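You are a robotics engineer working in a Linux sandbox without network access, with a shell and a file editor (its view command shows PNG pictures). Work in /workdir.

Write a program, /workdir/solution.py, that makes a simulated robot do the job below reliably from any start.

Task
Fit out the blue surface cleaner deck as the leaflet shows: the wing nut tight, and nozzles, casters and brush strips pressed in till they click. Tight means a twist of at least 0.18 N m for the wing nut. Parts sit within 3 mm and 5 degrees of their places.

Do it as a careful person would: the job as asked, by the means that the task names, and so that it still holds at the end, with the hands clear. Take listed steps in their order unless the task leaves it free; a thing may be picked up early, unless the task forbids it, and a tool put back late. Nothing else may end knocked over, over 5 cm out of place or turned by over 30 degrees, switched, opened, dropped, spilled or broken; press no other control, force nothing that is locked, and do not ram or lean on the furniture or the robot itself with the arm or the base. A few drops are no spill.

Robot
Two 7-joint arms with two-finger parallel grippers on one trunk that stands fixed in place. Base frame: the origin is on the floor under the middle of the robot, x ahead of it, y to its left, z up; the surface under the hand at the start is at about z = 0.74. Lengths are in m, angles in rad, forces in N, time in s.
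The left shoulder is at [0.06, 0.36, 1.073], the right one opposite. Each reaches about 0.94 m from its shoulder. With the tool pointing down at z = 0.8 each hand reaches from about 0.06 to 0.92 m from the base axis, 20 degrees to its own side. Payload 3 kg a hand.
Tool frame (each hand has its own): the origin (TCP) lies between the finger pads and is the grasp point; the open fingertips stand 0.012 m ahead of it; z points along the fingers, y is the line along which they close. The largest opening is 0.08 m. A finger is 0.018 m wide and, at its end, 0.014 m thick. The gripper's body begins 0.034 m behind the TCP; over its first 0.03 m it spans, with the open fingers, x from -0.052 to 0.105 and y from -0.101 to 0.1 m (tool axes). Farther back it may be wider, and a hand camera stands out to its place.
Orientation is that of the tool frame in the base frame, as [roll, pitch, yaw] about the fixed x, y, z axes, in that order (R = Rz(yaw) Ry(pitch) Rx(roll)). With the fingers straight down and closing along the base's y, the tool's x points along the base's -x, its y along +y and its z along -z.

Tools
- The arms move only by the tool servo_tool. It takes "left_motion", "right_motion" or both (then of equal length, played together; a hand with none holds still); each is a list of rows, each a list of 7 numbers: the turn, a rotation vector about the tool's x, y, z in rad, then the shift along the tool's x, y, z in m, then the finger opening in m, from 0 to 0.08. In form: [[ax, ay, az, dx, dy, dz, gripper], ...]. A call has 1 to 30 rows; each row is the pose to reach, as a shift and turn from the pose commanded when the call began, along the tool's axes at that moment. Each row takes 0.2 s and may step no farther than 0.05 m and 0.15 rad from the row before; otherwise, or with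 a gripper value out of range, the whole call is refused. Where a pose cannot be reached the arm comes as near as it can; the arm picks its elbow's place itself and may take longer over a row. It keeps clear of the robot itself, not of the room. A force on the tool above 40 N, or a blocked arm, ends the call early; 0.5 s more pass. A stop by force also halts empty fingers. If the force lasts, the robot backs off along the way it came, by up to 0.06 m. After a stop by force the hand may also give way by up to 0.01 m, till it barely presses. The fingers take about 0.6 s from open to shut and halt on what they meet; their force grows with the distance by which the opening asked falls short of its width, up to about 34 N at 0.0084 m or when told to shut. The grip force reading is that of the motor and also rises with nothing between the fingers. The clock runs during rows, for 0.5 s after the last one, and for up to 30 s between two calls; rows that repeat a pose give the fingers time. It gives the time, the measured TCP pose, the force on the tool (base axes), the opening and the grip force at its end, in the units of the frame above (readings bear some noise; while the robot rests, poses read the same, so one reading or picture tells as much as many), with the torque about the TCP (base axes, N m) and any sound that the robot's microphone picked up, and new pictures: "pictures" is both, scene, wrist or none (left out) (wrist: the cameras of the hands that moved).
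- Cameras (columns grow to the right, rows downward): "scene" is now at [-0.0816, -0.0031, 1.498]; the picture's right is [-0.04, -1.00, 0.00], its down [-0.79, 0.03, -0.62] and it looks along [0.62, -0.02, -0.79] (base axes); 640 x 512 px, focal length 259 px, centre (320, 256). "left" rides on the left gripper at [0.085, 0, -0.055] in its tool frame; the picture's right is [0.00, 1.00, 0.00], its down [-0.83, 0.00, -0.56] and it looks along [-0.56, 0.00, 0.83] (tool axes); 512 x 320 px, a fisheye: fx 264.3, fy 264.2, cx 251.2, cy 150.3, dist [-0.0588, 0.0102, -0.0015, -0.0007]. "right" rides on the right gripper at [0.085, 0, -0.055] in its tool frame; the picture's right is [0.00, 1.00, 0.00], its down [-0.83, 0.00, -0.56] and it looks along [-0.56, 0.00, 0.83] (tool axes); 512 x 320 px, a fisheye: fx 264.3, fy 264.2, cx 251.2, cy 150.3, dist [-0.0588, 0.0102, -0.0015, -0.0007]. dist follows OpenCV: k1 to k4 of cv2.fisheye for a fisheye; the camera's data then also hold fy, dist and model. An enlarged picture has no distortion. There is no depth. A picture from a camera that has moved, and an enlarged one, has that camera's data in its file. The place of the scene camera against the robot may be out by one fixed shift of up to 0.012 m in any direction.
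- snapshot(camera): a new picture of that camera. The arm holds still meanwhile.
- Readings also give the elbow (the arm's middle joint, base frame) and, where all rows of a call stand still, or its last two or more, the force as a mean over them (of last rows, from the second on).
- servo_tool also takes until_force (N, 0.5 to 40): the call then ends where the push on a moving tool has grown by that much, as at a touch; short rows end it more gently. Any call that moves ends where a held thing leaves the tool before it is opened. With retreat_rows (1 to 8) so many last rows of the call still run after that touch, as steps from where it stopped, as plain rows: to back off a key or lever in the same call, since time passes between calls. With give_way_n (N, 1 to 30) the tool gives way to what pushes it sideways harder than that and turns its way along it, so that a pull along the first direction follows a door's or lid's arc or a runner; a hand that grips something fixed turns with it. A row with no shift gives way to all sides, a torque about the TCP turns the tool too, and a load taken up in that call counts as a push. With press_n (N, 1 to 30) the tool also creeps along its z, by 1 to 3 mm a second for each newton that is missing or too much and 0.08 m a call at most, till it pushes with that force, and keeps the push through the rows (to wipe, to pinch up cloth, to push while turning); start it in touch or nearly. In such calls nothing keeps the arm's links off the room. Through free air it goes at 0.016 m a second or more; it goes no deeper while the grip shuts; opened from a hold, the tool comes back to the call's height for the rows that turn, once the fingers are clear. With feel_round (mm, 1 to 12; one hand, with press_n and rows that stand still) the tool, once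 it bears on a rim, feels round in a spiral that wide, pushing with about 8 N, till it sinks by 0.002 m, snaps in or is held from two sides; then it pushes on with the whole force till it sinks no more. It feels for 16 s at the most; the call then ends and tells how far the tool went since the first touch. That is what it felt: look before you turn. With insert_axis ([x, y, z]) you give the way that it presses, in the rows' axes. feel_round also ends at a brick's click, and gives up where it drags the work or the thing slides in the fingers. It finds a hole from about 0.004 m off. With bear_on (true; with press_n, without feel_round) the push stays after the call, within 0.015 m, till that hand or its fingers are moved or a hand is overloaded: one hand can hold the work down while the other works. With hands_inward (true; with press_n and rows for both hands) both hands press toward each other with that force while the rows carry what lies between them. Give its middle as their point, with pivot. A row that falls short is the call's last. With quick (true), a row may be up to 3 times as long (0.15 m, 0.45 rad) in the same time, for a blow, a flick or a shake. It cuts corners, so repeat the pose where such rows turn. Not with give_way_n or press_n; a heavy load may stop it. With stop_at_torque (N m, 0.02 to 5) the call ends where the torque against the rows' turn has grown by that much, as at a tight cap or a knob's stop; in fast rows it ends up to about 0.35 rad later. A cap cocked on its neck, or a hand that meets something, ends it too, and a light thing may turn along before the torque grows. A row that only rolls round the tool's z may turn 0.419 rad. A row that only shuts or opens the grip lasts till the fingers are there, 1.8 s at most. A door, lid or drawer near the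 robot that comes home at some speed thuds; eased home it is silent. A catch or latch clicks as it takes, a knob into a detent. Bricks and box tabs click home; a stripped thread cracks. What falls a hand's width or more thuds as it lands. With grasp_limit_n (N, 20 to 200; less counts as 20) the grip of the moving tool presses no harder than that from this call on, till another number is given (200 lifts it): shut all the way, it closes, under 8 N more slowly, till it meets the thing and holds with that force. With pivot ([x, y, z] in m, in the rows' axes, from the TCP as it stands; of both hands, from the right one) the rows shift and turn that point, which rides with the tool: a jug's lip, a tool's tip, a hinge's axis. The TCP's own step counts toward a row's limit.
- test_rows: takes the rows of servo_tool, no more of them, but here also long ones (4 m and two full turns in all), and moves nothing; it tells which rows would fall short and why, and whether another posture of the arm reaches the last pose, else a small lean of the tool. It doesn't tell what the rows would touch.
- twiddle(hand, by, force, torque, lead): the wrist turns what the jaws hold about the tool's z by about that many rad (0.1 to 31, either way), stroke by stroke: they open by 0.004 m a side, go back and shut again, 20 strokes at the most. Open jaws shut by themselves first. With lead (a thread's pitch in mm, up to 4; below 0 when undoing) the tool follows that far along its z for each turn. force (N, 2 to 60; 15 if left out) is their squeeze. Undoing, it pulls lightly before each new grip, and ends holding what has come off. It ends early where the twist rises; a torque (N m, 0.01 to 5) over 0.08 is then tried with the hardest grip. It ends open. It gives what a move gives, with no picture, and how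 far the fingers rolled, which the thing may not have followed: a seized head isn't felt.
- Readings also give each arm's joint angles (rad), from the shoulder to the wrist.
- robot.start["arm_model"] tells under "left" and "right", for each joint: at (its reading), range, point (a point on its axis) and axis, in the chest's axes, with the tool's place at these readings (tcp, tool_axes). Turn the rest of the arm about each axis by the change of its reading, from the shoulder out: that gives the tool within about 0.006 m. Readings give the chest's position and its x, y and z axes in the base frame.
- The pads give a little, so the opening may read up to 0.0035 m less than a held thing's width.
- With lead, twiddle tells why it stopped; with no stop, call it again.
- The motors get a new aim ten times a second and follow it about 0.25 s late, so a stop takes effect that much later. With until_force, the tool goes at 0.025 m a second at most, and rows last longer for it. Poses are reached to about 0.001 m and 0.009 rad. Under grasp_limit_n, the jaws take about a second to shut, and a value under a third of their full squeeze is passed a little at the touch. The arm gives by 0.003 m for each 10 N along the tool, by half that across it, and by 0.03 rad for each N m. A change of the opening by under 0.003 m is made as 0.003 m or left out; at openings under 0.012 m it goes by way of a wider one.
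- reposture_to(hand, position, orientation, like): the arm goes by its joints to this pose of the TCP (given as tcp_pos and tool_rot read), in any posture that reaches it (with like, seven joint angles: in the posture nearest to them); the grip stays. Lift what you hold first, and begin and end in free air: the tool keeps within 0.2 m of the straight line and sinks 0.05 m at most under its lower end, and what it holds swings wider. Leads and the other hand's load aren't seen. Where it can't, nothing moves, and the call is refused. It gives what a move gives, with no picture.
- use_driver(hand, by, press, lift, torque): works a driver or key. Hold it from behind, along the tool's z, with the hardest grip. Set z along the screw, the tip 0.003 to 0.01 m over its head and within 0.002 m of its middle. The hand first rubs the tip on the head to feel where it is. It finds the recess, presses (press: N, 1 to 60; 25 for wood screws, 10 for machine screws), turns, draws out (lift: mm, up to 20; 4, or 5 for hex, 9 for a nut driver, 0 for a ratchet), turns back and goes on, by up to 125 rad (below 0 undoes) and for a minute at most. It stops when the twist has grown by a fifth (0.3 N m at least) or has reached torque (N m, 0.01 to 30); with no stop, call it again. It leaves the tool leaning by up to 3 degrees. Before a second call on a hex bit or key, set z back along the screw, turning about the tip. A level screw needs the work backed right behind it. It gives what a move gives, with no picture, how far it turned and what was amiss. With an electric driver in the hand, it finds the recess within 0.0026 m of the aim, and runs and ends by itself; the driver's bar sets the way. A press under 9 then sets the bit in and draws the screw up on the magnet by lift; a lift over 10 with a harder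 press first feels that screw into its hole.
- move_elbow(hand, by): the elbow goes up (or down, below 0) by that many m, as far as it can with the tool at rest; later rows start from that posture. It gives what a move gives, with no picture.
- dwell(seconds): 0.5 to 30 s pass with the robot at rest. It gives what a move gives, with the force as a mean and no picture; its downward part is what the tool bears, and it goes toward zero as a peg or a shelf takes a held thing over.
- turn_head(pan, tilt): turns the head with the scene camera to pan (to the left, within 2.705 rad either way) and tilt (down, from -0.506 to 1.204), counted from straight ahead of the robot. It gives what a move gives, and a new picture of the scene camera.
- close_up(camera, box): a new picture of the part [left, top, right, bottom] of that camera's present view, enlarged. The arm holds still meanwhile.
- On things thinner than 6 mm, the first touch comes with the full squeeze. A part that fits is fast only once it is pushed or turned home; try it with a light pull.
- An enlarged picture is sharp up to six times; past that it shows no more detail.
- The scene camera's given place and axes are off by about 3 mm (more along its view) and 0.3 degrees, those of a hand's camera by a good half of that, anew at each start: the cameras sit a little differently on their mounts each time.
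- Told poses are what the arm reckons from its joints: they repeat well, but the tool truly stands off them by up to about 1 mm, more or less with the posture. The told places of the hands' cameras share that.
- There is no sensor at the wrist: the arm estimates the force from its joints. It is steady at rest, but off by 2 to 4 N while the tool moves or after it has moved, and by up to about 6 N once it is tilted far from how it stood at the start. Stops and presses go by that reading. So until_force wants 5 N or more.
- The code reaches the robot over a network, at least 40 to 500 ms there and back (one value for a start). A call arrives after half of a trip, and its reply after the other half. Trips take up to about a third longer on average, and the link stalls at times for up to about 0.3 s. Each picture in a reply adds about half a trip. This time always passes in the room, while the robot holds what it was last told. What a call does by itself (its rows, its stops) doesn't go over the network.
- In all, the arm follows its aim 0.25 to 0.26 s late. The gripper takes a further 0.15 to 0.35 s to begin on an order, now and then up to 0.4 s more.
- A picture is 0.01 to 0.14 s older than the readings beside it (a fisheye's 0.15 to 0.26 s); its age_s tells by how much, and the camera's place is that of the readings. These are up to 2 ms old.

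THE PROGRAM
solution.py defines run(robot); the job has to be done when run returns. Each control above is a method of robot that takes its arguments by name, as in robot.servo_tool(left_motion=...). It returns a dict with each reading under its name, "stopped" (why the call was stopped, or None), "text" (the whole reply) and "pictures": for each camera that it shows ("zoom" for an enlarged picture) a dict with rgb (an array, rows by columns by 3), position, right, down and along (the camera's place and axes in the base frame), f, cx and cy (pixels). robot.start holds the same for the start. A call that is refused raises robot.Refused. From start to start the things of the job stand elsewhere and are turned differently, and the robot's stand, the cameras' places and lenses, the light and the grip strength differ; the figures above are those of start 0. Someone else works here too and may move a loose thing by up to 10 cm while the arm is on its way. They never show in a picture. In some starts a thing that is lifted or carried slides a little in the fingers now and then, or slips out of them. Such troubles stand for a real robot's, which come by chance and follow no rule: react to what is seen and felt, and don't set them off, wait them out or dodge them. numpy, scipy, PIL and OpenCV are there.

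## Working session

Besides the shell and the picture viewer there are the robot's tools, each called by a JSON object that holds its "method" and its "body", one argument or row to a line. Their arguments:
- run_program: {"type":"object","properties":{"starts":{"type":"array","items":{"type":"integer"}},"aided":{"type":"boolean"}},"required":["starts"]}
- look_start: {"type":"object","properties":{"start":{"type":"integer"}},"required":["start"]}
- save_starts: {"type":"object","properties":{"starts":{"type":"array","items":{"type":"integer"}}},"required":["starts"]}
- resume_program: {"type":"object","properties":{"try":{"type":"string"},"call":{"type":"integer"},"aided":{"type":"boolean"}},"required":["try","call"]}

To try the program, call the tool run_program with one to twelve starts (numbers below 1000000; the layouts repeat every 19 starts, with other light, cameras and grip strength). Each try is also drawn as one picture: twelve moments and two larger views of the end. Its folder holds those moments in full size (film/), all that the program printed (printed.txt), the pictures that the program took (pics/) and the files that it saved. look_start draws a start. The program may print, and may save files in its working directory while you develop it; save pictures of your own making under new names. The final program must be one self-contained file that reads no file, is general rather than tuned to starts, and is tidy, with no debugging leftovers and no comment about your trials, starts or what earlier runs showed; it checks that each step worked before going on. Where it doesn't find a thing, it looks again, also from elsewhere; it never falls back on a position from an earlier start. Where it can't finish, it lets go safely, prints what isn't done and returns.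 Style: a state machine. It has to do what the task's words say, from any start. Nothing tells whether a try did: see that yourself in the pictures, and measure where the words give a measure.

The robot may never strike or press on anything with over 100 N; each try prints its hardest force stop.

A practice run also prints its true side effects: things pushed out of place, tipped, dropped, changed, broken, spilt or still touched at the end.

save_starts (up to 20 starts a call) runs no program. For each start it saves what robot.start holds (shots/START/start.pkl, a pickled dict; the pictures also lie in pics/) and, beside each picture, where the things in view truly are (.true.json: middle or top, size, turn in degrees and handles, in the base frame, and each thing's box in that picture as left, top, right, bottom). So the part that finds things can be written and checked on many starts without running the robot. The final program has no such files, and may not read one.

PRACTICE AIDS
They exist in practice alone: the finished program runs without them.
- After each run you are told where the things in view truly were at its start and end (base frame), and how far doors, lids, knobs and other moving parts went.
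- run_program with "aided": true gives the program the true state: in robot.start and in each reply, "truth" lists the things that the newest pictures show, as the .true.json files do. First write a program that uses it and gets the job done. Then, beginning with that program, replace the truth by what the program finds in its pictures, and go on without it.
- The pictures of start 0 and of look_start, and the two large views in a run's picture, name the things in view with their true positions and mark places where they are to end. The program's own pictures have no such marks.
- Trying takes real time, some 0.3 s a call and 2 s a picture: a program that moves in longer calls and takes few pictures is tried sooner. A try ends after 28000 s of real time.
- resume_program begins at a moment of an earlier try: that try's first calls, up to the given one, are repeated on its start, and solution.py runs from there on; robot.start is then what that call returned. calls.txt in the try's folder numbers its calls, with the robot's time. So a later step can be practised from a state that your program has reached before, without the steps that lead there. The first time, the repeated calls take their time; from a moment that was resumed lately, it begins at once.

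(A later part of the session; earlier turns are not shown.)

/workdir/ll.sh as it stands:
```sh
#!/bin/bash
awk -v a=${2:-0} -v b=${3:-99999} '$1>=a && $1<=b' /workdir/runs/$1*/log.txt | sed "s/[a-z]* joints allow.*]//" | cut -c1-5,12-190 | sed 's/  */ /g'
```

```bash
cd /workdir; ./ll.sh 043_start17 180 252 | cut -c1-150 | grep -v -E "aim \[|== (recover|choose)"
```

```text
 180 servo r dt 2.1 [0.2996, -0.6802, 1.08] F [0.2, -0.3, 0.5] Tz 0.03 w 0.0358 j7 -0.913 
 181 repos l dt 3.1 [0.6404, 0.2923, 1.0764] F [-0.7, 0.8, 0.1] Tz 0.09 w 0.0799 j7 -0.668 
 182 repos l dt 2.8 [0.3668, -0.304, 0.9799] F [1.5, 1.2, -0.6] Tz 0.15 w 0.0799 j7 -0.403 
 183 servo l dt 2.1 [0.3679, -0.3042, 0.8132] F [0.6, 0.7, 0.0] Tz 0.15 w 0.0799 j7 -0.391 
 184 view 184 nut 0.86/0.86/1.00 [ 0.371 -0.303 0.748]
 185 servo l dt 2.5 [0.3684, -0.3038, 0.776] F [-0.1, 0.2, 0.1] Tz 0.13 w 0.0312 j7 -0.36 
 186 servo l {'until_force': 10} dt 2.0 [0.3685, -0.3027, 0.7534] F [0.5, 0.7, 1.1] Tz 0.18 w 0.0312 j7 -0.365 
 187 servo l dt 1.5 [0.3686, -0.3028, 0.7535] F [0.5, 0.8, 1.1] Tz 0.19 w 0.0 j7 -0.365 
 188 servo l dt 1.4 [0.3686, -0.3028, 0.7535] F [0.5, 0.7, 1.1] Tz 0.21 w 0.031 j7 -0.365 
 189 servo l dt 1.9 [0.3685, -0.3036, 0.8132] F [0.5, -1.2, 0.0] Tz 0.26 w 0.031 j7 -0.367 
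 189 ## pick: the fingers did not get hold of the nut
 189 == pick nut right tilt 0 cost 2.6 at [0.368, -0.303, 0.753] spot [0.0, 0.0, 7.0] w 15 
 190 servo l dt 7.1 [0.3685, -0.304, 0.9806] F [-0.6, -0.1, -0.2] Tz 0.18 w 0.031 j7 -0.386 
 191 repos l dt 2.8 [0.6406, 0.2921, 1.0757] F [-0.1, -0.9, 0.0] Tz 0.09 w 0.031 j7 -0.67 
 192 repos l dt 2.7 [0.2994, 0.6802, 1.0801] F [0.4, -1.1, 0.1] Tz 0.1 w 0.031 j7 -0.93 
 193 servo l dt 1.3 [0.3008, 0.6798, 1.0802] F [-0.3, -0.4, -0.7] Tz 0.13 w 0.031 j7 -0.918 
 194 repos r dt 3.8 [0.652, -0.2661, 1.0823] F [-1.2, -1.2, 2.7] Tz 0.04 w 0.0358 j7 -0.661 
 195 repos r dt 2.7 [0.3683, -0.3037, 0.9802] F [0.0, 0.1, 2.8] Tz -0.01 w 0.0358 j7 -0.695 
 196 servo r dt 2.8 [0.3678, -0.3043, 0.8133] F [-1.6, -0.1, 0.2] Tz -0.01 w 0.0358 j7 -0.974 
 197 servo r dt 1.8 [0.3681, -0.3042, 0.8133] F [-1.3, 0.0, 0.4] Tz 0.0 w 0.0799 j7 -0.972 
 198 - nut [ 0.371 -0.303 0.747]
 198 view 198 nut 0.12/0.20/1.00 [ 0.373 -0.289 0.748]
 198 ## pick: the nut is not where it was
 198 == search
 199 servo r dt 4.5 [0.3677, -0.3036, 0.9801] F [0.6, -1.9, 0.5] Tz -0.15 w 0.0799 j7 -0.85 
 200 repos r dt 2.5 [0.5071, -0.2504, 0.9925] F [-1.1, -0.5, 1.2] Tz 0.05 w 0.0799 j7 -0.628 
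 201 repos r dt 3.2 [0.3692, -0.1819, 0.9804] F [-2.1, -2.0, 0.1] Tz 0.29 w 0.0799 j7 -0.454 
 202 servo r dt 1.2 [0.3683, -0.1819, 0.9591] F [-2.4, -0.4, 3.8] Tz 0.52 w 0.0799 j7 -0.379 
 203 view 203 
 204 servo r dt 3.7 [0.3157, -0.2822, 0.9868] F [0.5, 0.0, 1.3] Tz 0.01 w 0.0799 j7 -0.229 
 205 view 205 
 206 servo r dt 2.8 [0.4028, -0.3698, 0.9828] F [-0.7, -1.4, 1.5] Tz -0.2 w 0.0799 j7 -0.7 
 207 view 207 nut 0.42/0.56/1.00 [ 0.313 -0.372 0.747]
 208 servo r dt 18.0 [0.3456, -0.2707, 0.9246] F [0.0, -2.9, 2.1] Tz -0.04 w 0.0799 j7 0.271 
 209 view 209 
 210 servo r dt 2.6 [0.3456, -0.2704, 0.9805] F [0.6, 0.7, 2.2] Tz -0.1 w 0.0799 j7 0.176 
 211 repos r dt 2.6 [0.2999, -0.6803, 1.08] F [-1.8, -0.7, 0.2] Tz 0.1 w 0.0799 j7 -0.922 
 212 servo r dt 1.3 [0.3002, -0.6792, 1.0802] F [-2.2, -1.5, 0.9] Tz 0.1 w 0.0799 j7 -0.916 
 213 repos l dt 3.4 [0.6321, 0.2464, 1.0674] F [-1.2, 0.1, -0.1] Tz 0.1 w 0.031 j7 0.321 
 214 REFUSED reposture_to it found no way there; nothing moved
 214 repos l dt 0.0 [0.6321, 0.2464, 1.0674] F [-1.2, 0.1, -0.1] Tz 0.1 w 0.031 j7 0.321 
 215 repos l dt 3.2 [0.5516, -0.0913, 1.0329] F [-1.6, -1.1, -1.8] Tz 0.04 w 0.031 j7 0.939 
 216 REFUSED reposture_to it found no way there; nothing moved
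 216 repos l dt 0.0 [0.5516, -0.0913, 1.0329] F [-1.6, -1.1, -1.8] Tz 0.04 w 0.031 j7 0.939 
 217 repos l dt 1.9 [0.4311, -0.2389, 1.0088] F [-0.5, 0.3, -1.2] Tz 0.07 w 0.031 j7 1.251 
 218 REFUSED reposture_to it found no way there; nothing moved
 218 repos l dt 0.0 [0.4311, -0.2389, 1.0088] F [-0.5, 0.3, -1.2] Tz 0.07 w 0.031 j7 1.251 
 219 servo l dt 3.3 [0.2624, -0.3521, 0.9811] F [-0.3, 0.1, -1.2] Tz 0.12 w 0.031 j7 1.733 
 220 servo l dt 2.6 [0.2627, -0.3526, 0.9461] F [0.3, -0.2, -1.1] Tz 0.05 w 0.031 j7 1.932 
 221 servo l dt 1.6 [0.2628, -0.3526, 0.9459] F [0.3, -0.2, -1.1] Tz 0.04 w 0.0799 j7 1.932 
 222 view 222 
 223 servo l dt 2.3 [0.2623, -0.3524, 0.9804] F [-0.2, -0.6, -0.7] Tz 0.12 w 0.0799 j7 1.92 
 224 repos l dt 3.1 [0.6292, 0.2399, 1.0291] F [-0.3, -0.3, -0.1] Tz 0.14 w 0.0799 j7 0.485 
 225 repos l dt 2.9 [0.2994, 0.6802, 1.0803] F [1.3, -1.1, -0.5] Tz 0.18 w 0.0799 j7 -0.927 
 226 servo l dt 1.3 [0.3007, 0.6798, 1.0802] F [0.3, -1.1, -0.2] Tz 0.17 w 0.0799 j7 -0.923 
 227 repos r dt 2.2 [0.3516, -0.453, 0.9799] F [-0.5, -2.4, -1.4] Tz -0.34 w 0.0799 j7 -0.579 
 228 servo r dt 1.5 [0.3513, -0.4529, 0.9341] F [-0.3, -1.2, -0.8] Tz -0.1 w 0.0799 j7 -0.574 
 229 + nut [ 0.313 -0.373 0.749] yaw 75 z [-0.2 1. -0. ]
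 229 view 229 nut 0.87/0.87/1.00 [ 0.313 -0.373 0.749]
 229 == pick nut left tilt 1 cost 6.8 at [0.31, -0.372, 0.755] spot [0.0, 0.0, 7.0] w 15 
 230 servo r dt 19.8 [0.3512, -0.4527, 0.9799] F [-0.8, -0.7, 0.3] Tz -0.25 w 0.0799 j7 -0.578 
 231 repos r dt 1.6 [0.2995, -0.6801, 1.0808] F [-0.9, 1.2, 0.0] Tz 0.08 w 0.0799 j7 -0.916 
 232 servo r dt 1.3 [0.3008, -0.6802, 1.0789] F [-1.4, -0.1, 1.0] Tz 0.15 w 0.0799 j7 -0.915 
 233 repos l dt 3.9 [0.6726, 0.251, 1.0921] F [0.6, -0.3, -0.3] Tz 0.15 w 0.0799 j7 -0.724 
 234 repos l dt 2.7 [0.309, -0.373, 0.9796] F [1.5, -0.2, 0.4] Tz 0.04 w 0.0799 j7 -0.51 
 235 servo l dt 3.9 [0.3097, -0.3733, 0.9251] F [0.8, -0.3, -0.1] Tz 0.15 w 0.0799 j7 -0.211 left hand out of reach, approached as far as the arm can:
 235 ## pick: the left hand did not get where it was sent
 235 == pick nut left tilt 1 cost 7.8 at [0.31, -0.372, 0.755] spot [0.0, 0.0, 7.0] w 15 
 236 servo l dt 2.8 [0.3099, -0.3733, 0.9799] F [-0.1, -0.6, 0.3] Tz 0.07 w 0.0799 j7 -0.241 
 237 repos l dt 2.6 [0.2908, -0.3763, 0.9719] F [-0.4, -0.1, 0.3] Tz 0.04 w 0.0799 j7 -1.33 
 238 REFUSED reposture_to it found no way there; nothing moved
 238 repos l dt 0.0 [0.2908, -0.3763, 0.9719] F [-0.4, -0.1, 0.3] Tz 0.04 w 0.0799 j7 -1.33 
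 239 REFUSED reposture_to it found no way there; nothing moved
 239 repos l dt 0.0 [0.2908, -0.3763, 0.9719] F [-0.4, -0.1, 0.3] Tz 0.04 w 0.0799 j7 -1.33 
 240 REFUSED reposture_to it found no way there; nothing moved
 240 repos l dt 0.0 [0.2908, -0.3763, 0.9719] F [-0.4, -0.1, 0.3] Tz 0.04 w 0.0799 j7 -1.33 
 241 servo l dt 2.7 [0.2905, -0.3755, 0.9698] F [-0.2, -0.4, 0.1] Tz 0.11 w 0.0799 j7 -1.686 
 242 REFUSED reposture_to it found no way there; nothing moved
 242 repos l dt 0.0 [0.2905, -0.3755, 0.9698] F [-0.2, -0.4, 0.1] Tz 0.11 w 0.0799 j7 -1.686 
 243 servo l dt 2.1 [0.2912, -0.3755, 0.9689] F [-1.0, -0.1, 1.1] Tz 0.1 w 0.0799 j7 -2.026 
 244 REFUSED reposture_to it found no way there; nothing moved
 244 repos l dt 0.0 [0.2912, -0.3755, 0.9689] F [-1.0, -0.1, 1.1] Tz 0.1 w 0.0799 j7 -2.026 
 245 servo l dt 2.1 [0.294, -0.3752, 0.9702] F [-0.7, -0.8, -0.7] Tz 0.16 w 0.0799 j7 -2.374 
 246 repos l dt 1.6 [0.2975, -0.3743, 0.9725] F [-0.3, -1.1, -1.0] Tz 0.05 w 0.0799 j7 -2.786 
 247 repos l dt 1.6 [0.3023, -0.3738, 0.9756] F [-0.2, -0.9, -0.2] Tz 0.13 w 0.0799 j7 -3.138 
 248 repos l dt 1.5 [0.31, -0.3734, 0.9799] F [-1.3, -1.3, -0.3] Tz 0.14 w 0.0799 j7 -3.508 
 249 servo l dt 2.5 [0.3092, -0.3733, 0.9251] F [1.2, -1.5, 0.5] Tz 0.18 w 0.0799 j7 -3.349 left hand out of reach, approached as far as the arm can: 
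 249 ## pick: the left hand did not get where it was sent
 249 == make_room
 249 == pick nut right tilt 43 cost 2.2 at [0.309, -0.371, 0.761] spot [0.0, 0.0, 7.0] w 15 aside
 250 servo l dt 5.0 [0.3097, -0.3734, 0.9794] F [0.8, -0.1, -0.7] Tz 0.07 w 0.0799 j7 -3.382 
 251 repos l dt 3.4 [0.6228, 0.0935, 1.0315] F [1.8, 0.3, 0.9] Tz 0.18 w 0.0799 j7 -2.155 
 252 repos l dt 3.5 [0.3009, 0.6792, 1.0799] F [1.2, 0.0, 0.3] Tz 0.1 w 0.0799 j7 -0.944 
```

```bash
cd /workdir; cat dev/p4_arm.py; grep -h "out of reach" runs/04[23]*/log.txt | sed 's/  */ /g' | sed 's/F \[.*j7//' | cut -c1-330 | head -20
```

```text
# ---------------------------------------------------------------- an arm's joints

def spins(axis, angles):
    skew = np.cross(np.eye(3), axis)
    angles = np.asarray(angles)[..., None, None]
    return np.eye(3) + np.sin(angles) * skew + (1 - np.cos(angles)) * (skew @ skew)


def spun(rots, vectors):
    return (rots @ vectors[..., None])[..., 0]


def angle_about(axis, a, b):
    """The turn about the axis that brings a nearest to b."""
    return np.arctan2(np.cross(a, b) @ axis, np.sum(a * b, axis=-1) - (a @ axis) * (b @ axis))


def two_turns(outer, inner, a, b):
    """Both pairs of angles, along a new first axis, that take a to b about two axes at right angles."""
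    along_outer, along_inner = b @ outer, a @ inner
    rest = np.sum(b * b, axis=-1) - along_outer ** 2 - along_inner ** 2
    rest = np.sqrt(np.where(rest > 0, rest, np.nan))
    between = (along_outer[..., None] * outer + along_inner[..., None] * inner
               + np.stack([rest, -rest])[..., None] * np.cross(outer, inner))
    return angle_about(outer, between, b), angle_about(inner, a, between)


class Arm:
    """Kinematics of one arm, in the base frame."""

    def __init__(self, start, hand):
        model = start["arm_model"][hand]
        chest = frame(np.transpose(start["chest axes"]), start["chest position"])
        self.zero, self.range = np.array(model["at"]), np.array(model["range"])
        self.points, self.axes = carry(chest, model["point"]), unit(np.array(model["axis"]) @ chest[:3, :3].T)
        self.tool = chest @ frame(Rotation.from_matrix(np.transpose(model["tool_axes"])).as_matrix(), model["tcp"])
        self.shoulder, self.elbow, self.wrist = self.points[[1, 3, 5]]
        self.points[6] += self.axes[6] * ((self.wrist - self.points[6]) @ self.axes[6])
        self.side = np.sign(self.shoulder[1])

    def motion(self, joint, change):
        pose = np.zeros(np.shape(change) + (4, 4))
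        pose[..., :3, :3] = spins(self.axes[joint], change)
        pose[..., :3, 3] = self.points[joint] - pose[..., :3, :3] @ self.points[joint]
        pose[..., 3, 3] = 1
        return pose

    def chain(self, joints):
        """For postures of any leading shape: a point on each joint's axis, the axes, and the tool's pose."""
        pose, points, axes = np.eye(4), [], []
        for k in range(7):
            pose = pose @ self.motion(k, joints[..., k] - self.zero[k])
            points.append(pose[..., :3, :3] @ self.points[k] + pose[..., :3, 3])
            axes.append(pose[..., :3, :3] @ self.axes[k])
        return np.stack(points, axis=-2), np.stack(axes, axis=-2), pose @ self.tool

    def room(self, joints):
        """The least distance of any joint from its stop; a stretched elbow and a wrist bent back count as stops."""
        room = np.minimum(joints - self.range[:, 0], self.range[:, 1] - joints).min(axis=-1)
        return np.min([room, joints[..., 3] - 0.55, joints[..., 5] + 0.15], axis=0)

    def postures(self, pose, margin=0.12, count=96):
        """All postures that reach the pose, one family for each of count angles of the last joint."""
        last = np.linspace(*self.range[6], count) - self.zero[6]
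        rest = pose @ inverse(self.tool) @ self.motion(6, -last)
        span = norm(rest[:, :3, :3] @ self.wrist + rest[:, :3, 3] - self.shoulder)
        upper, fore = self.shoulder - self.elbow, self.wrist - self.elbow
        cosine = (upper @ upper + fore @ fore - span ** 2) / (2 * norm(upper) * norm(fore))
        near = np.abs(cosine) < 1
        last, rest = last[near], rest[near]
        bend = angle_about(self.axes[3], fore, upper) % (2 * np.pi) - np.arccos(cosine[near])
        from_elbow = spun(spins(self.axes[3], -bend), upper) - fore
        from_hand = spun(inverse(rest), np.append(self.shoulder, 1))[:, :3] - self.wrist
        roll, tilt = two_turns(self.axes[4], self.axes[5], from_hand, from_elbow)
        lower = spins(self.axes[3], bend) @ spins(self.axes[4], roll) @ spins(self.axes[5], tilt)
        ball = rest[:, :3, :3] @ np.swapaxes(lower, -1, -2)
        aim = ball @ self.axes[2]
        pan, lift = two_turns(self.axes[0], self.axes[1], np.broadcast_to(self.axes[2], aim.shape), aim)
        left = np.swapaxes(spins(self.axes[0], pan) @ spins(self.axes[1], lift), -1, -2) @ ball
        twist = angle_about(self.axes[2], self.axes[1], left @ self.axes[1])
        joints = np.stack(np.broadcast_arrays(pan, lift, twist, bend, roll, tilt, last), axis=-1).reshape(-1, 7)
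        joints = joints[np.isfinite(joints).all(axis=1)] + self.zero
        middle = self.range.mean(axis=1)
        joints = (joints - middle + np.pi) % (2 * np.pi) - np.pi + middle
        return joints[self.room(joints) > margin]

    def roll_room(self, joints):
        """How far the last joint can turn the tool on, clockwise as the hand sees it."""
        return self.range[6, 1] - joints[6] if self.axes[6] @ self.tool[:3, 2] > 0 else joints[6] - self.range[6, 0]

    def strain(self, joints):
        """How awkward postures are: near the stops, the elbow low or toward the other arm, the wrist near the trunk."""
        points = self.chain(joints)[0]
        elbow, wrist = points[..., 3, :] - self.shoulder, points[..., 6, :2]
        crowding = (60 * np.maximum(0.3 - norm(wrist - self.shoulder[:2] * [1, -1]), 0)
                    + 40 * np.maximum(0.2 - norm(wrist - self.shoulder[:2]), 0)
                    + 10 * np.maximum(-0.25 - self.side * wrist[..., 1], 0))
        room = np.minimum(joints - self.range[:, 0], self.range[:, 1] - joints)
        return (np.sum(np.maximum(0.6 - room, 0) ** 2, axis=-1) * 4 + np.maximum(0.9 - joints[..., 3], 0) ** 2 * 8
                + np.maximum(0.4 - joints[..., 5], 0) ** 2 * 4
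                + 0.1 * (joints[..., 2] ** 2 + joints[..., 4] ** 2) + 6 * np.maximum(0.1 - elbow[..., 2], 0)
                + 4 * np.maximum(-0.15 - self.side * elbow[..., 1], 0) + crowding)

    def track(self, joints, pose, margin=0.12):
        """The postures that small joint changes lead to from these, and whether they reach the pose."""
        for _ in range(6):
            points, axes, tool = self.chain(joints)
            miss = np.concatenate([pose[:3, 3] - tool[:, :3, 3], 0.3 * rotvec_of(pose @ inverse(tool))], axis=1)
            if np.all(norm(miss) < 0.5 * MM):
                break
            rates = np.concatenate([np.cross(axes, tool[:, None, :3, 3] - points), 0.3 * axes], axis=2)
            damped = np.swapaxes(rates, 1, 2) @ rates + 1e-4 * np.eye(6)
            joints = joints + np.clip((rates @ np.linalg.solve(damped, miss[..., None]))[..., 0], -0.4, 0.4)
        return joints, (norm(miss) < 2 * MM) & (self.room(joints) > margin)
 204 382 servo r dt 6.7 [0.7492, -0.3006, 0.9392]  2.082 right hand out of reach, approached as far as the arm can: row 4 (row 4: joint 7 at its end (1 is at the shoulder); short by 0.007 m and 0.0 rad)
 235 473 servo l dt 3.9 [0.3097, -0.3733, 0.9251]  -0.211 left hand out of reach, approached as far as the arm can: row 2 (row 2: the arm would meet the other arm; short by 0.011 m and 0.0 rad)
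 249 482 servo l dt 2.5 [0.3092, -0.3733, 0.9251]  -3.349 left hand out of reach, approached as far as the arm can: row 2 (row 2: the arm would meet the other arm; short by 0.011 m and 0.0 rad)
 535 989 servo l dt 2.8 [0.4251, 0.311, 0.8428]  0.332 left hand out of reach, approached as far as the arm can: row 5 (row 5: the arm can't take that pose from this posture; short by 0.029 m and 0.0 rad)
 603 1101 servo l dt 2.9 [0.4242, 0.3122, 0.8426]  0.079 left hand out of reach, approached as far as the arm can: row 5 (row 5: the arm can't take that pose from this posture; short by 0.029 m and 0.0 rad)
```

```bash
cd /workdir; ./ll.sh 043_start17 528 545 | cut -c1-170 | grep -v -E "aim \[|== (recover|choose)"; ./ll.sh 043_start12 196 212 | cut -c1-170; sed -n '530,536p' runs/043_start17/calls.txt | cut -c1-400; cat dev/log.py | head -80
```

```text
 528 repos l dt 2.9 [0.4648, 0.2645, 0.9806] F [1.5, -0.1, -0.6] Tz 0.29 w 0.0456 j7 -0.824 
 529 servo l dt 1.3 [0.4647, 0.2646, 0.9767] F [1.0, -0.1, 1.1] Tz 0.33 w 0.0456 j7 -0.824 
 530 servo l dt 1.4 [0.4647, 0.2645, 0.9767] F [1.0, -0.2, 1.0] Tz 0.34 w 0.0797 j7 -0.824 
 532 + caster [0.466 0.303 0.752] yaw 73 z [-0. 1. -0.]
 532 view 531 leaflet 0.18/0.94/0.09 [0.811 0.624 0.873]
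 532 view 532 caster 0.60/0.60/1.00 bearing 0.22/0.22/1.00 [0.466 0.303 0.752]
 532 == pick caster left tilt 13 cost 0.9 at [0.438, 0.307, 0.755] spot [0.0, 0.0, -10.0] w 10 
 533 repos l dt 10.5 [0.6421, 0.3882, 1.0363] F [0.5, -2.1, -1.0] Tz 0.12 w 0.0797 j7 -0.253 
 534 repos l dt 2.5 [0.4251, 0.3105, 0.98] F [0.1, -0.5, -0.1] Tz 0.09 w 0.0797 j7 0.518 
 535 servo l dt 2.8 [0.4251, 0.311, 0.8428] F [-1.7, -1.6, 0.3] Tz 0.2 w 0.0797 j7 0.332 left hand out of reach, approached as far as the arm can: row 5 (row 5: the arm c
 535 ## pick: the left hand did not get where it was sent
 535 == pick caster left tilt 2 cost 0.4 at [0.44, 0.306, 0.753] spot [0.0, 0.0, -10.0] w 10 
 536 servo l dt 6.3 [0.442, 0.3053, 0.8133] F [-0.4, -1.0, 0.2] Tz 0.1 w 0.0797 j7 0.356 
 537 view 537 caster 0.71/0.71/1.00 [0.466 0.304 0.753]
 538 servo l dt 3.2 [0.4427, 0.3063, 0.7749] F [-0.2, -0.3, -1.0] Tz 0.08 w 0.0259 j7 0.529 
 539 servo l {'until_force': 10} dt 1.9 [0.4409, 0.3072, 0.7537] F [-1.1, -0.6, 1.0] Tz 0.08 w 0.0259 j7 0.63 
 540 servo l dt 1.5 [0.441, 0.3073, 0.7537] F [-1.1, -0.6, 1.0] Tz 0.08 w 0.0089 j7 0.63 
 540 - caster [0.466 0.304 0.752]
 541 servo l dt 2.1 [0.4424, 0.3069, 0.813] F [-1.2, -0.8, -1.4] Tz 0.13 w 0.0089 j7 0.344 
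 541 == route
 541 == hand_over cost 2.5 spot [5.0, 0.0, 29.0] w 36
 542 servo l dt 3.6 [0.4424, 0.3067, 0.9812] F [-0.4, -0.9, -2.3] Tz 0.08 w 0.0089 j7 0.283 
 543 repos l dt 2.8 [0.4524, 0.0151, 0.9804] F [-2.8, -1.3, -2.4] Tz 0.31 w 0.0089 j7 -0.538 
 544 servo l dt 1.3 [0.4523, 0.0166, 0.9675] F [-1.5, -2.9, -2.7] Tz 0.16 w 0.0089 j7 -0.534 
 545 servo r dt 1.8 [0.3001, -0.6796, 1.0796] F [-1.2, -1.3, 2.1] Tz -0.08 w 0.0797 j7 -0.923 
 196 + nut [ 0.77 -0.288 0.747] yaw -9 z [ 0.3 -1. -0. ]
 196 view 195 leaflet 0.51/0.79/0.32 bar 0.21/0.23/0.65 [ 0.828 -0. 0.872]
 196 view 196 nut 0.74/0.74/1.00 [ 0.77 -0.288 0.748]
 196 == choose
 196 == make_room
 196 == pick nut right tilt 36 cost 9.7 at [0.77, -0.294, 0.76] spot [0.0, 0.0, 7.0] w 15 aside
 197 repos r dt 9.3 [0.562, -0.3281, 0.9804] F [3.9, 0.9, -4.0] Tz 0.23 w 0.08 j7 2.068 
 198 servo r dt 2.5 [0.7371, -0.3044, 0.8076] F [3.4, 0.2, -1.9] Tz 0.2 w 0.08 j7 1.649 
 199 view 199 nut 0.69/0.69/1.00 [ 0.77 -0.287 0.747]
 200 servo r dt 2.3 [0.7571, -0.2967, 0.7781] F [2.9, 1.6, -2.3] Tz 0.06 w 0.0189 j7 1.684 
 201 servo r {'until_force': 10} dt 1.8 [0.7694, -0.2932, 0.7593] F [2.4, -0.3, -2.1] Tz 0.28 w 0.0189 j7 1.705 
 202 servo r dt 1.0 [0.7693, -0.2932, 0.7596] F [3.9, -0.4, -0.9] Tz 0.28 w 0.0107 j7 1.676 
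 202 - nut [ 0.77 -0.287 0.747]
 203 servo r dt 1.9 [0.75, -0.2988, 0.8127] F [2.7, 1.0, -4.3] Tz 0.12 w 0.0107 j7 1.731 
 203 == lay_down
 204 servo r dt 6.7 [0.7492, -0.3006, 0.9392] F [1.7, 0.5, -5.3] Tz 0.23 w 0.0107 j7 2.082 right hand out of reach, approached as far as the arm can: row 4 (row 4: joint 
 204 ## lay_down: the right hand did not get where it was sent
 204 == recover
 204 == lay_down
 205 servo r dt 5.7 [0.6889, -0.3051, 0.9794] F [1.9, 0.0, -2.5] Tz 0.21 w 0.0107 j7 2.063 
 206 repos r dt 3.1 [0.4081, -0.3281, 0.9805] F [1.2, -1.7, -0.9] Tz -0.02 w 0.0107 j7 0.981 
 207 servo r dt 1.9 [0.4088, -0.3275, 0.8099] F [2.1, -1.3, -2.2] Tz 0.05 w 0.0107 j7 0.586 
 208 servo r dt 1.1 [0.4089, -0.3285, 0.7755] F [1.7, -0.6, -0.9] Tz 0.09 w 0.0107 j7 0.483 
 209 servo r {'until_force': 6} dt 2.2 [0.4089, -0.3284, 0.7595] F [2.6, -1.9, 0.7] Tz 0.19 w 0.0107 j7 0.443 stopped in row 7 (right hand): the force on the tool changed
 210 servo r dt 1.3 [0.4089, -0.3284, 0.7595] F [2.3, -1.3, -0.9] Tz 0.2 w 0.0247 j7 0.443 
 211 servo r dt 1.6 [0.4178, -0.3619, 0.8081] F [1.9, -1.3, -0.6] Tz -0.01 w 0.0247 j7 0.557 
 211 - nut [ 0.403 -0.328 0.747]
 211 == choose
 211 == search
 212 servo r dt 2.5 [0.4176, -0.3623, 0.9798] F [3.2, 0.0, -2.5] Tz 0.15 w 0.0247 j7 0.939 
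530 1242.0 s servo_tool
531 1243.9 s servo_tool
532 1245.4 s servo_tool
533 1247.5 s servo_tool
534 1251.1 s servo_tool
535 1253.9 s reposture_to
536 1255.2 s servo_tool


# ================================================================ development layer
import pickle,time,base64,zlib,sys,traceback
np.set_printoptions(precision=3,suppress=True,linewidth=200)
LOG=open('log.txt','w',buffering=1); N=dict(calls=0,pics=0,t0=time.time())
def log(*a): print('%4d %5.0f'%(N['calls'],time.time()-N['t0']),*a,file=LOG)
_print=print
def print(*a,**k):
    _print(*a,**k)
    if 'file' not in k: log('##',*a)
def draw(view,items):
    im=view.rgb[:,:,::-1].copy()
    for k,(shape,pose) in enumerate(items):
        sh=shape.visible(carry(inverse(pose),view.eye)); P=carry(pose,shape.points[sh]); P=P[view.shows(P,shape)]
        for u,v in view.project(P): cv2.circle(im,(int(round(u*16)),int(round(v*16))),10,[(0,255,255),(255,0,255),(255,255,0)][k%3],-1,cv2.LINE_AA,4)
    return im
NAMES={id(s):k for k,s in SHAPES.items()}
FITS=[]; VIEWS=[]
def flush():
    for n,v in VIEWS:
        best={}
        for f,shape in FITS:
            if any(m.view is v for m in f.matches):
                q=getattr(f,'merit',f.score)
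                if id(shape) not in best or q>best[id(shape)][0]: best[id(shape)]=(q,f,shape)
        B=sorted(best.values(),key=lambda b:-b[0])[:2]
        im=draw(v,[(b[2],b[1].pose) for b in B]); txt=' '.join('%s %.2f/%.2f/%.2f'%(NAMES.get(id(b[2])),b[0],b[1].score,b[1].seen) for b in B)
        cv2.putText(im,'%d %s'%(n,txt),(3,16),0,.55,(255,255,255),3); cv2.putText(im,'%d %s'%(n,txt),(3,16),0,.55,(0,0,0),1)
        cv2.imwrite('v%04d.jpg'%n,im); log('     view',n,txt,*[carry(b[1].pose,b[2].centre).round(4) for b in B[:1]])
        pickle.dump(dict(f=v.f,cx=v.middle[0]+.5,cy=v.middle[1]+.5,pose=v.pose,png=cv2.imencode('.png',v.rgb)[1],screens=[(NAMES.get(id(s)) or s.opening,p) for s,p in v.screens],fits=[(NAMES.get(id(b[2])),b[1].pose) for b in B]),open('v%04d.pkl'%n,'wb'))
    FITS.clear(); VIEWS.clear()
def wrap(cls,name):
    def deco(g):
        f=getattr(cls,name); w=lambda *a,**k:g(f,*a,**k); w.__name__=name; setattr(cls,name,w)
    return deco
_hs=hand_shape
def hand_shape(o): s=_hs(o); s.opening=o; return s
@wrap(Fit,'__init__')
def _(f,s,shape,*a,**k): f(s,shape,*a,**k); FITS.append((s,shape))
@wrap(Bench,'view')
def _(f,s,*a): v=f(s,*a); VIEWS.append((N['calls'],v)); return v
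@wrap(Bench,'head_view')
def _(f,s,*a): v=f(s,*a); VIEWS.append((N['calls'],v)); return v
@wrap(Bench,'add')
def _(f,s,k,p): t=f(s,k,p); log('   + ',k,t.centre,'yaw %.0f'%(yaw_of(p)/DEG),'z',p[2,:3].round(1)); return t
@wrap(Bench,'forget')
def _(f,s,t): log('   - ',t.kind,t.centre); f(s,t)
@wrap(Rig,'call')
def _(f,s,c,**k):
    if c!='close_up': flush()
    t=s.reading['clock']; N['calls']+=1
    try: return f(s,c,**k)
    except s.robot.Refused as e: log('     REFUSED',c,e); raise
    finally:
        r=s.reading
        if c not in('close_up','turn_head'):
            o={a:b for a,b in k.items() if 'motion' not in a and a not in('position','orientation','like','hand','insert_axis')}
            h=k.get('hand') or ('left' if 'left_motion' in k else 'right')
            extra=[l[:150] for l in r.get('text','').split('\n') if l and not l.startswith(('left_','right_','left joints','right joints','chest','head','clock','stops so')) and not (r['stopped'] and l.startswith('stopped in'))]
            log('      ',c[:5],h[0],o or '','dt %.1f'%(r['clock']-t),np.array(r[h+'_tcp_pos']).round(4).tolist(),'F',r[h+'_ft_force'],'Tz',r[h+'_ft_torque'][2],'w',r[h+'_grip_width'],'j7',r[h+'_joint angles'][6],(r['stopped'] or '')[:95],*extra)
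@wrap(Job,'height_over')
def _(f,s,h,seat):
    d=inverse(seat)@s.rig.load_pose(h); z=f(s,h,seat); log('     over %.1f'%(z/MM),(d[:2,3]/MM).round(1),(rotvec_of(d)/DEG).round(1)); return z
@wrap(Job,'measure_load')
def _(f,s,h,*a):
    A=s.rig.load_pose(h); T=inverse(s.rig.tool(h)); r=f(s,h,*a); B=s.rig.load_pose(h); c=s.rig.loads[h].thing.shape.centre
    log('     in hand',((carry(T@B,c)-carry(T@A,c))/MM).round(1),(rotvec_of(T@B@inverse(T@A))/DEG).round(1)); return r
@wrap(Job,'sight_seat')
def _(f,s,h,seat): r=f(s,h,seat); log('     seat moved',((r-seat)[:3,3]/MM).round(1)); return r
@wrap(Pilot,'aim')
def _(f,s,p,e): r=f(s,p,e); log('   aim',(p-s.bench.deck.pose[:3,3]).round(2),r); return r
class P(pickle.Pickler):
    def persistent_id(s,o):
        if isinstance(o,Shape): return NAMES[id(o)]
        if type(o).__name__=='Robot': return 'robot'
    def reducer_override(s,o):
        if type(o).__name__ in CLS and not isinstance(o,type): return (list,(),None,iter(['@obj',type(o).__name__,o.__dict__]))
        return NotImplemented
CLS=('Job','Rig','Bench','Pilot','Thing','Load','Grip','Visit','Handover','Step','Arm','Shove')
```

```bash
cd /workdir; cat dev/p6_room.py; grep -n "spindle\|def bar\|def nut" -A3 dev/p2_shapes.py | head -60
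```

```text
# ---------------------------------------------------------------- keeping clear of things

# Boxes in the tool frame, in mm: x from, to; y from, to; z from, to; the margin to keep.  The hand is the
# same on both sides of y = 0.  The first three are a finger, whose y counts from the face of its pad.
HAND_BOXES = MM * np.array([(-9, 9, 0, 14.5, -6.2, 12.2, 0.9), (-10, 10, 0, 21, -15, -6, 1.5),
                            (-10.5, 10.5, 0, 26.5, -35, -15, 1.5), (-21, 21, 0, 101, -110, -34, 4),
                            (-32, 32, 0, 101, -110, -70, 5), (-53, -20, 0, 17, -100, -44, 5),
                            (76, 99, 0, 13, -85, -50, 5), (95, 112, 0, 13, -85, -60, 5),
                            (20, 90, 0, 13, -100, -72, 5), (-62, 62, 0, 62, -155, -107, 8),
                            (-48, 48, 0, 48, -250, -107, 8)])
MARGINS = HAND_BOXES[:, 6]
LINK_RADIUS = 0.075


def tilt_of(tool):
    return np.arccos(np.clip(-tool[2, 2], -1, 1))


def hand_boxes(opening, shut=None):
    """Low and high corners of the hand's boxes; the fingers fill their way from opening to shut."""
    low, high = HAND_BOXES[:, 0:6:2].copy(), HAND_BOXES[:, 1:6:2].copy()
    low[:3, 1] += (opening if shut is None else shut) / 2
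    high[:3, 1] += opening / 2
    return low, high


def hand_corners(opening):
    low, high = hand_boxes(opening)
    picks = cuboid((0, 1), (0, 1), (0, 1))
    corners = low[:, None] + picks * (high - low)[:, None]
    return np.concatenate([corners, corners * [1, -1, 1]], axis=1)


@functools.lru_cache(maxsize=64)
def hand_cloud(opening_mm):
    """Points on the hand's surface, in the tool frame."""
    clouds = []
    for k, (low, high) in enumerate(zip(*hand_boxes(opening_mm * MM))):
        counts = ((high - low) / (3 * MM if k < 3 else 9 * MM)).astype(int) + 2
        grid = cuboid(*(np.linspace(a, b, n) for a, b, n in zip(low, high, counts)))
        clouds.append(grid[np.any((grid == low) | (grid == high), axis=1)])
    cloud = np.concatenate(clouds)
    return np.concatenate([cloud, cloud * [1, -1, 1]])


def hand_gaps(local, opening, shut=None):
    """For each of the hand's boxes, the distance of the nearest of these points of the tool frame; inside, below 0."""
    local = local[(np.abs(local[:, 0] - 0.025) < 0.11) & (np.abs(local[:, 1]) < 0.125) & (local[:, 2] < 0.035)]
    if not len(local):
        return np.full(len(HAND_BOXES), 0.03)
    local = np.column_stack([local[:, 0], np.abs(local[:, 1]), local[:, 2]]).T.astype(np.float32)
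    low, high = (corner.astype(np.float32)[..., None] for corner in hand_boxes(opening, shut))
    low[3:, 1] = -1
    beyond = np.maximum(low - local, local - high)
    outside = np.maximum(beyond, 0)
    return (np.sqrt(np.sum(outside * outside, axis=1)) + np.minimum(beyond.max(axis=1), 0)).min(axis=1)


def hand_shape(opening):
    """The fingers as they hide things from a camera."""
    outline = [(0, 12.2), (13, 12.2), (15, -6), (26.5, -24), (26.5, -36), (0, -36)]
    fingers = [[(x, side * (y + opening / MM / 2), z) for x in (-9.6, 9.6) for y, z in outline] for side in (-1, 1)]
    body = cuboid((-21, 21), (-101, 101), (-110, -35))
    return Screen([Solid(corners) for corners in fingers + [body]])


def link_points(arm, joints):
    """Middles of balls that cover an arm from its shoulder to its wrist."""
    points = arm.chain(joints)[0][..., [1, 2, 3, 5, 6], :]
    shares = np.array([0.25, 0.5, 0.75, 1.0])[:, None, None]
    between = points[..., None, :-1, :] * (1 - shares) + points[..., None, 1:, :] * shares
    return between.reshape(*points.shape[:-2], -1, 3)


class Thing:
    def __init__(self, kind, pose):
        self.kind, self.shape, self.pose, self.fitted = kind, SHAPES[kind], pose, False

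    @property
    def centre(self):
        return carry(self.pose, self.shape.centre)

    def cloud(self):
        return carry(self.pose, self.shape.cloud)


class Room:
    """What a hand, its load and its arm have to keep clear of."""

    def __init__(self, table, clouds):
        self.table = table
        self.cloud = np.concatenate([np.empty((0, 3)), *clouds])
        self.tree, self.columns = cKDTree(self.cloud), self.cloud.T.astype(np.float32)

    def hand_room(self, tool, opening, shut=None):
        """The least distance between the hand and anything, less the margins."""
        lowest = (hand_corners(opening) @ tool[2, :3]).min(axis=1) + tool[2, 3] - self.table
        back = inverse(tool).astype(np.float32)
        gaps = hand_gaps((back[:3, :3] @ self.columns + back[:3, 3:]).T, opening, shut)
        return (np.minimum(gaps, lowest + 2 * MM * (np.arange(len(gaps)) == 0)) - MARGINS).min()

    def gap(self, points, most=0.03):
        return min(self.tree.query(points, distance_upper_bound=most)[0].min(), most)

    def arm_clear(self, arm, joints):
        balls = link_points(arm, joints)
        near = self.tree.query(balls, distance_upper_bound=LINK_RADIUS)[0] < LINK_RADIUS
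        return ~(near | (balls[..., 2] < self.table + LINK_RADIUS + 0.01)).any(axis=-1)


# ---------------------------------------------------------------- ways to hold the parts

PAD = cuboid((-8.9, 8.9), (0,), (-6.2, 12.2)) * MM


class Grip:
    """The tool's pose in a part's frame.  Only a fitting grip may put the part in its place.

    A grip that leans has its pads aslant by that angle, until the part tips as they shut on it.
    """

    def __init__(self, pose, spot, width, cost, fitting, lean=0.0):
        self.pose, self.spot, self.width, self.cost, self.fitting, self.lean = pose, spot, width, cost, fitting, lean

    def moved_to(self, pose):
        return Grip(pose, self.spot, self.width, self.cost, self.fitting, self.lean)

    def leaning(self, angle):
        """The grip with the hand's back leant outward by that angle from a strip's curve."""
        pose = turn_about(self.spot, (angle - self.lean) * unit(np.cross(Z, self.spot))) @ self.pose
        return Grip(pose, self.spot, self.width, self.cost + 4 * (angle - self.lean), False, angle)

    @property
    def awkwardness(self):
        """What speaks against fitting the part with this grip."""
        return self.cost + 2 * (tilt_of(self.pose) / (30 * DEG)) ** 2


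def grips_at(spot, closings, width, cost, fitting=False, low=-99, high=99, step=15):
    """Grips that close on the spot along these lines, from all sides, with the pads between low and high in z."""
    grips = []
    for closing in closings:
        first = -Z if abs(closing[2]) < 0.9 else X
        first = unit(first - closing * (first @ closing))
        for pitch in np.arange(0, 360, step) * DEG:
            along = spins(closing, pitch) @ first
            for across in (closing, -closing):
                rot = np.column_stack([np.cross(across, along), across, along])
                heights = PAD @ rot[2] / MM
                tcp = np.array([*spot[:2], np.clip(spot[2], low - heights.min(), high - heights.max())])
                grips.append(Grip(frame(rot, tcp * MM), np.array(spot) * MM, width * MM, cost,
                                  fitting and along[2] < -0.65))
    return grips


def all_round(count):
    return [heading(k * np.pi / count) for k in range(count)]


def strip_end(grip):
    """The end of a strip that lies on the hand camera's side, in the strip's frame."""
    return STRIP_RADIUS * MM * heading(np.sign(grip.pose[1, 0]) * STRIP_HALF) + 8 * MM * Z


def strip_grips(angle):
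    """A strip is fitted from near its middle, with one of its ends in the hand camera's view."""
    way = heading(angle * DEG)
    grips = [grip for low, cost in ((16, 0), (25, 0.6))
             for grip in grips_at(way * STRIP_RADIUS + (low + 4) * Z, [way], 8, cost + abs(angle) / 22, abs(angle) == 11, low)]
    for grip in grips:
        x, _, z = carry(inverse(grip.pose), strip_end(grip)) / MM - [85, 0, -55]
        grip.fitting &= bool(x < -0.15 * z)
    grips += [grip.leaning(lean * DEG) for grip in grips for lean in (15, 28) if tilt_of(grip.pose) < 20 * DEG]
    return grips + grips_at(way * STRIP_RADIUS + 18 * Z, [Z], 37, 2 + abs(angle) / 20)


GRIPS = {
    "bearing": grips_at((0, 0, 5), all_round(12), 32, 0, True, low=1.2),
    "bar": (grips_at((0, 0, 8), [Y], 26, 0, True, low=1.5)
            + [grip for x in (-50, 50) for grip in grips_at((x, 0, 8), [Y, Z], 12, 2)]),
    "nut": (grips_at((0, 0, 8), [Y], 15, 0, True, low=4) + grips_at((0, 0, 16), [X], 40, 0.3, True, step=7.5)
            + grips_at((0, 0, 7), [Z], 15, 1.5)),
    "nozzle": (grips_at((0, 0, 7), all_round(6), 21.2, 0, True, low=2)
               + grips_at((0, 0, -7), all_round(6), 9, 0, high=-1.5) + grips_at((0, 0, 0.7), [Z], 27.5, 1.5)),
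    "caster": (grips_at((0, 0, 27), [Y], 23.4, 0, True) + grips_at((5, 0, 29), [X], 36, 0.7, True)
               + grips_at((0, 0, -10), all_round(6), 10, 0, high=-1.5) + grips_at((2, 0, 14.5), [Z], 65, 2)
               + [grip for angle in (-45, -22, 22) for grip in grips_at((5, 0, 29), [spins(Y, angle * DEG) @ X], 36, 1.5)]),
    "strip": [grip for angle in (0, -11, 11, -22, 22, -33, 33) for grip in strip_grips(angle)],
    "deck": grips_at((0, 0, 70), [Y], 8.4, 0, low=62, step=360),
}
14:def bar_shape():
15-    solids = [Solid(cuboid((-15, 15), (-13, 13), (0, 16))),
16-              Solid(carry(shift(z=8) @ ALONG_X, lathe([(6, -85), (6, 85)], 24)))]
17-    lines = []
--
27:def nut_shape():
28-    wing = np.array([(6, 1.5), (12.2, 2.5), (20, 13), (19.1, 20), (13.3, 20), (6, 9.6)])
29-    solids = [Solid(plate(wing * [side, 1], (-2.2, 2.2)), painted=True) for side in (-1, 1)]
30-    hub = Solid(lathe([(7, 0), (7.5, 0.5), (7.5, 10.5), (7, 11)]), painted=True)
--
103:def spindle_solids():
104-    return [Solid(lathe([(19, DECK_FLOOR), (19, 51), (18, 52)])),
105-            Solid(lathe([(7.5, 51), (7.5, 59.7), (6.2, 61)])),
106-            Solid(np.vstack([cuboid((-6, 6), (-4.2, 4.2), (60, 75.8)), cuboid((-4.8, 4.8), (-3, 3), (77,))])),
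--
111:    """The origin is on the bench under the spindle; x is the long side of the spindle's key."""
112-    lugs = [lug @ shift(SOCKET_RADIUS) for lug in LUGS]
113-    lines = rim_lines() + [edge for lug in lugs for edge in moved(lug, arc(6.1, SOCKET_TOP, pieces=18))]
114-    solids = [socket_solid(lug) for lug in lugs]
--
120:    return Shape(solids, lines, step=4, spacing=4, bulk=solids + spindle_solids())
121-
122-
123-def cradle_shape():
--
148:          "cradle": cradle_shape(), "spindle": Shape(spindle_solids(), step=0.8),
149-          "socket": Shape([socket_solid(np.eye(4))], arc(6.1, SOCKET_TOP, pieces=18), step=0.7),
150-          "bar end": Shape([Solid(lathe([(9.5, 0.5), (9.5, 18)]))], arc(6.1, 18, pieces=18), step=0.7),
151-          "clutter": Shape([Solid(lathe([(25, 0), (25, 70)]))], step=8, spacing=4)}
```

```bash
cd /workdir; sed -n 103,109p dev/p2_shapes.py; sed -n 80,140p dev/log.py; cat dev/x_drop.py; cat dev/x_s.py; cat build.py
```

```text
def spindle_solids():
    return [Solid(lathe([(19, DECK_FLOOR), (19, 51), (18, 52)])),
            Solid(lathe([(7.5, 51), (7.5, 59.7), (6.2, 61)])),
            Solid(np.vstack([cuboid((-6, 6), (-4.2, 4.2), (60, 75.8)), cuboid((-4.8, 4.8), (-3, 3), (77,))])),
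            Solid(lathe([(3, 76), (3, 87.6), (2, 89)], 24))]


CLS=('Job','Rig','Bench','Pilot','Thing','Load','Grip','Visit','Handover','Step','Arm','Shove')
def upgrade(r):
    if isinstance(r,Grip) and not hasattr(r,'lean'): r.lean=0.
    if isinstance(r,Bench) and not hasattr(r,'cradle'): r.cradle=Thing('cradle',r.deck.pose); r.things.append(r.cradle)
    if isinstance(r,Step) and r.kind=='strip': r.mate='groove'
    if isinstance(r,Job) and not hasattr(r,'sought'): r.sought=None; r.viewpoints=[]; r.clicks=r.rig.clicks; r.deck_astray=False
    return r
def revive(o,seen):
    if id(o) in seen: return seen[id(o)]
    if isinstance(o,list) and o and isinstance(o[0],str) and o[0]=='@obj':
        r=seen[id(o)]=object.__new__(globals()[o[1]]); r.__dict__.update({k:revive(v,seen) for k,v in o[2].items()}); return upgrade(r)
    if isinstance(o,list): r=seen[id(o)]=[]; r.extend(revive(v,seen) for v in o); return r
    if isinstance(o,dict): r=seen[id(o)]={}; r.update({k:revive(v,seen) for k,v in o.items()}); return r
    return o
def thaw(data,robot):
    import io
    U=type('U',(pickle.Unpickler,),dict(persistent_load=lambda s,p:robot if p=='robot' else SHAPES[p]))
    return revive(U(io.BytesIO(data)).load(),{})
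STATES='prepare find_deck survey next_step search choose make_room pick route hand_over lay_down seat tighten recover give_up finish lift_deck uncover lower_deck check_deck tick_off'.split()
def state_wrap(name):
    def g(f,s):
        flush(); v=s.visit; info=''
        if name in('pick','seat'): info=(s.thing.kind,v.hand,'tilt %.0f'%(tilt_of(v.tool)/DEG),'cost %.1f'%v.cost,'at',v.tool[:3,3].round(3).tolist(),'spot',(v.grip.spot/MM).round().tolist(),'w %.0f'%(v.grip.width/MM),'aside' if s.aside else '')
        if name=='hand_over': info=('cost %.1f'%s.handover.cost,'spot',(s.handover.taker.grip.spot/MM).round().tolist(),'w %.0f'%(s.handover.taker.grip.width/MM))
        log('==',name,*info)
        s.rig.reading={k:x for k,x in s.rig.reading.items() if k not in('pictures','truth')}
        s.rig.lenses={c:dict(p,rgb=np.zeros(p['rgb'].shape[:2]+(0,))) for c,p in s.rig.lenses.items()}
        import os; fn='s%04d_%s.pkl'%(N['calls'],name)
        while os.path.exists(fn): fn=fn[:-4]+'2.pkl'
        P(open(fn,'wb')).dump(s)
        if name in STOP: return None
        try: return f(s)
        finally: flush()
    if hasattr(Job,name): wrap(Job,name)(g)
for name in STATES: state_wrap(name)
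STOP=(); RESUME=None
def run(robot):
    try: run2(robot)
    except Exception as e:
        log(traceback.format_exc()); tb=[f for f in traceback.extract_tb(e.__traceback__) if f.name not in('_','g','<lambda>')]
        _print('CRASH',repr(e)[:150],[(f.name,f.lineno) for f in tb[-3:]],tb[-1].line[:120])
def run2(robot):
    if RESUME:
        N['calls'],name,data=RESUME; job=thaw(zlib.decompress(base64.b64decode(data)),robot); job.run(getattr(job,name))
    else: job=Job(robot); job.run()
    log('end clock',job.rig.reading['clock'])
# drops each next part over the deck and hunts for it
def exp(s):
    rig=s.rig; rng=np.random.default_rng(SEED); deck=s.bench.deck.pose[:3,3]
    for kind in KINDS:
        s.step=next(x for x in s.steps if x.kind==kind); s.pilot.failed=[]
        things=[t for t in s.bench.loose(kind) if norm((t.centre-deck)[:2])>.2 and not hasattr(t,'dropped')]
        opts=[(p,t) for t in things for p in Planner(s.pilot,s.bench.room(t),kind,[],0,False).picks(t.pose)[:1]]
        if not opts: continue
        s.visit,s.thing=min(opts,key=lambda o:o[0].cost); s.aside=False
        try: s.pick()
        except Setback as e: print(e); continue
        h=s.hand; at=deck+rng.uniform(.04,.14)*heading(rng.uniform(0,7))+.24*Z
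        for k in range(50):
            T=shift(*at)@turn(Z,rng.uniform(0,7))@turn(Y,rng.uniform(-.4,.4))@DOWN; J=rig.arms[h].postures(T)
            if len(J) and rig.arms[h].strain(J).min()<.5: break
        s.pilot.travel(h,T,J[rig.arms[h].strain(J).argmin()]); del rig.loads[h]; rig.stay(h,3,opening=OPEN)
        log('DROP',kind,at); n=len(s.bench.things); P(open('h%04d.pkl'%N['calls'],'wb')).dump(s)
        s.hunt(kind,at*[1,1,0]+(TABLE+.05)*Z); flush()
        for t in s.bench.things[n:]: t.dropped=1
def run2(robot):
    N['calls'],name,data=RESUME; job=thaw(zlib.decompress(base64.b64decode(data)),robot); exp(job)
SEED=1; KINDS=['nozzle','nozzle','caster','caster','caster','nut','strip','strip','bearing']
"""build.py            -> clean solution; build.py log [stop=state] [resume=path/sNNNN_state.pkl] [file.py]"""
import glob,sys,os,zlib,base64
text=''.join(open(p).read() for p in sorted(glob.glob('/workdir/dev/p[0-9]*.py')))
for a in sys.argv[1:]:
    if a=='log': text+=open('/workdir/dev/log.py').read()
    elif a.startswith('stop='): text+='\nSTOP=%r\n'%(tuple(a[5:].split(',')),)
    elif a.startswith('resume='):
        b=os.path.basename(a[7:]); text+='\nRESUME=%r\n'%((int(b[1:5]),b[6:-4].rstrip('2'),base64.b64encode(zlib.compress(open(a[7:],'rb').read())).decode()),)
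    else: text+=open('/workdir/dev/'+a).read()
compile(text,'solution.py','exec'); open('/workdir/solution.py','w').write(text)
```

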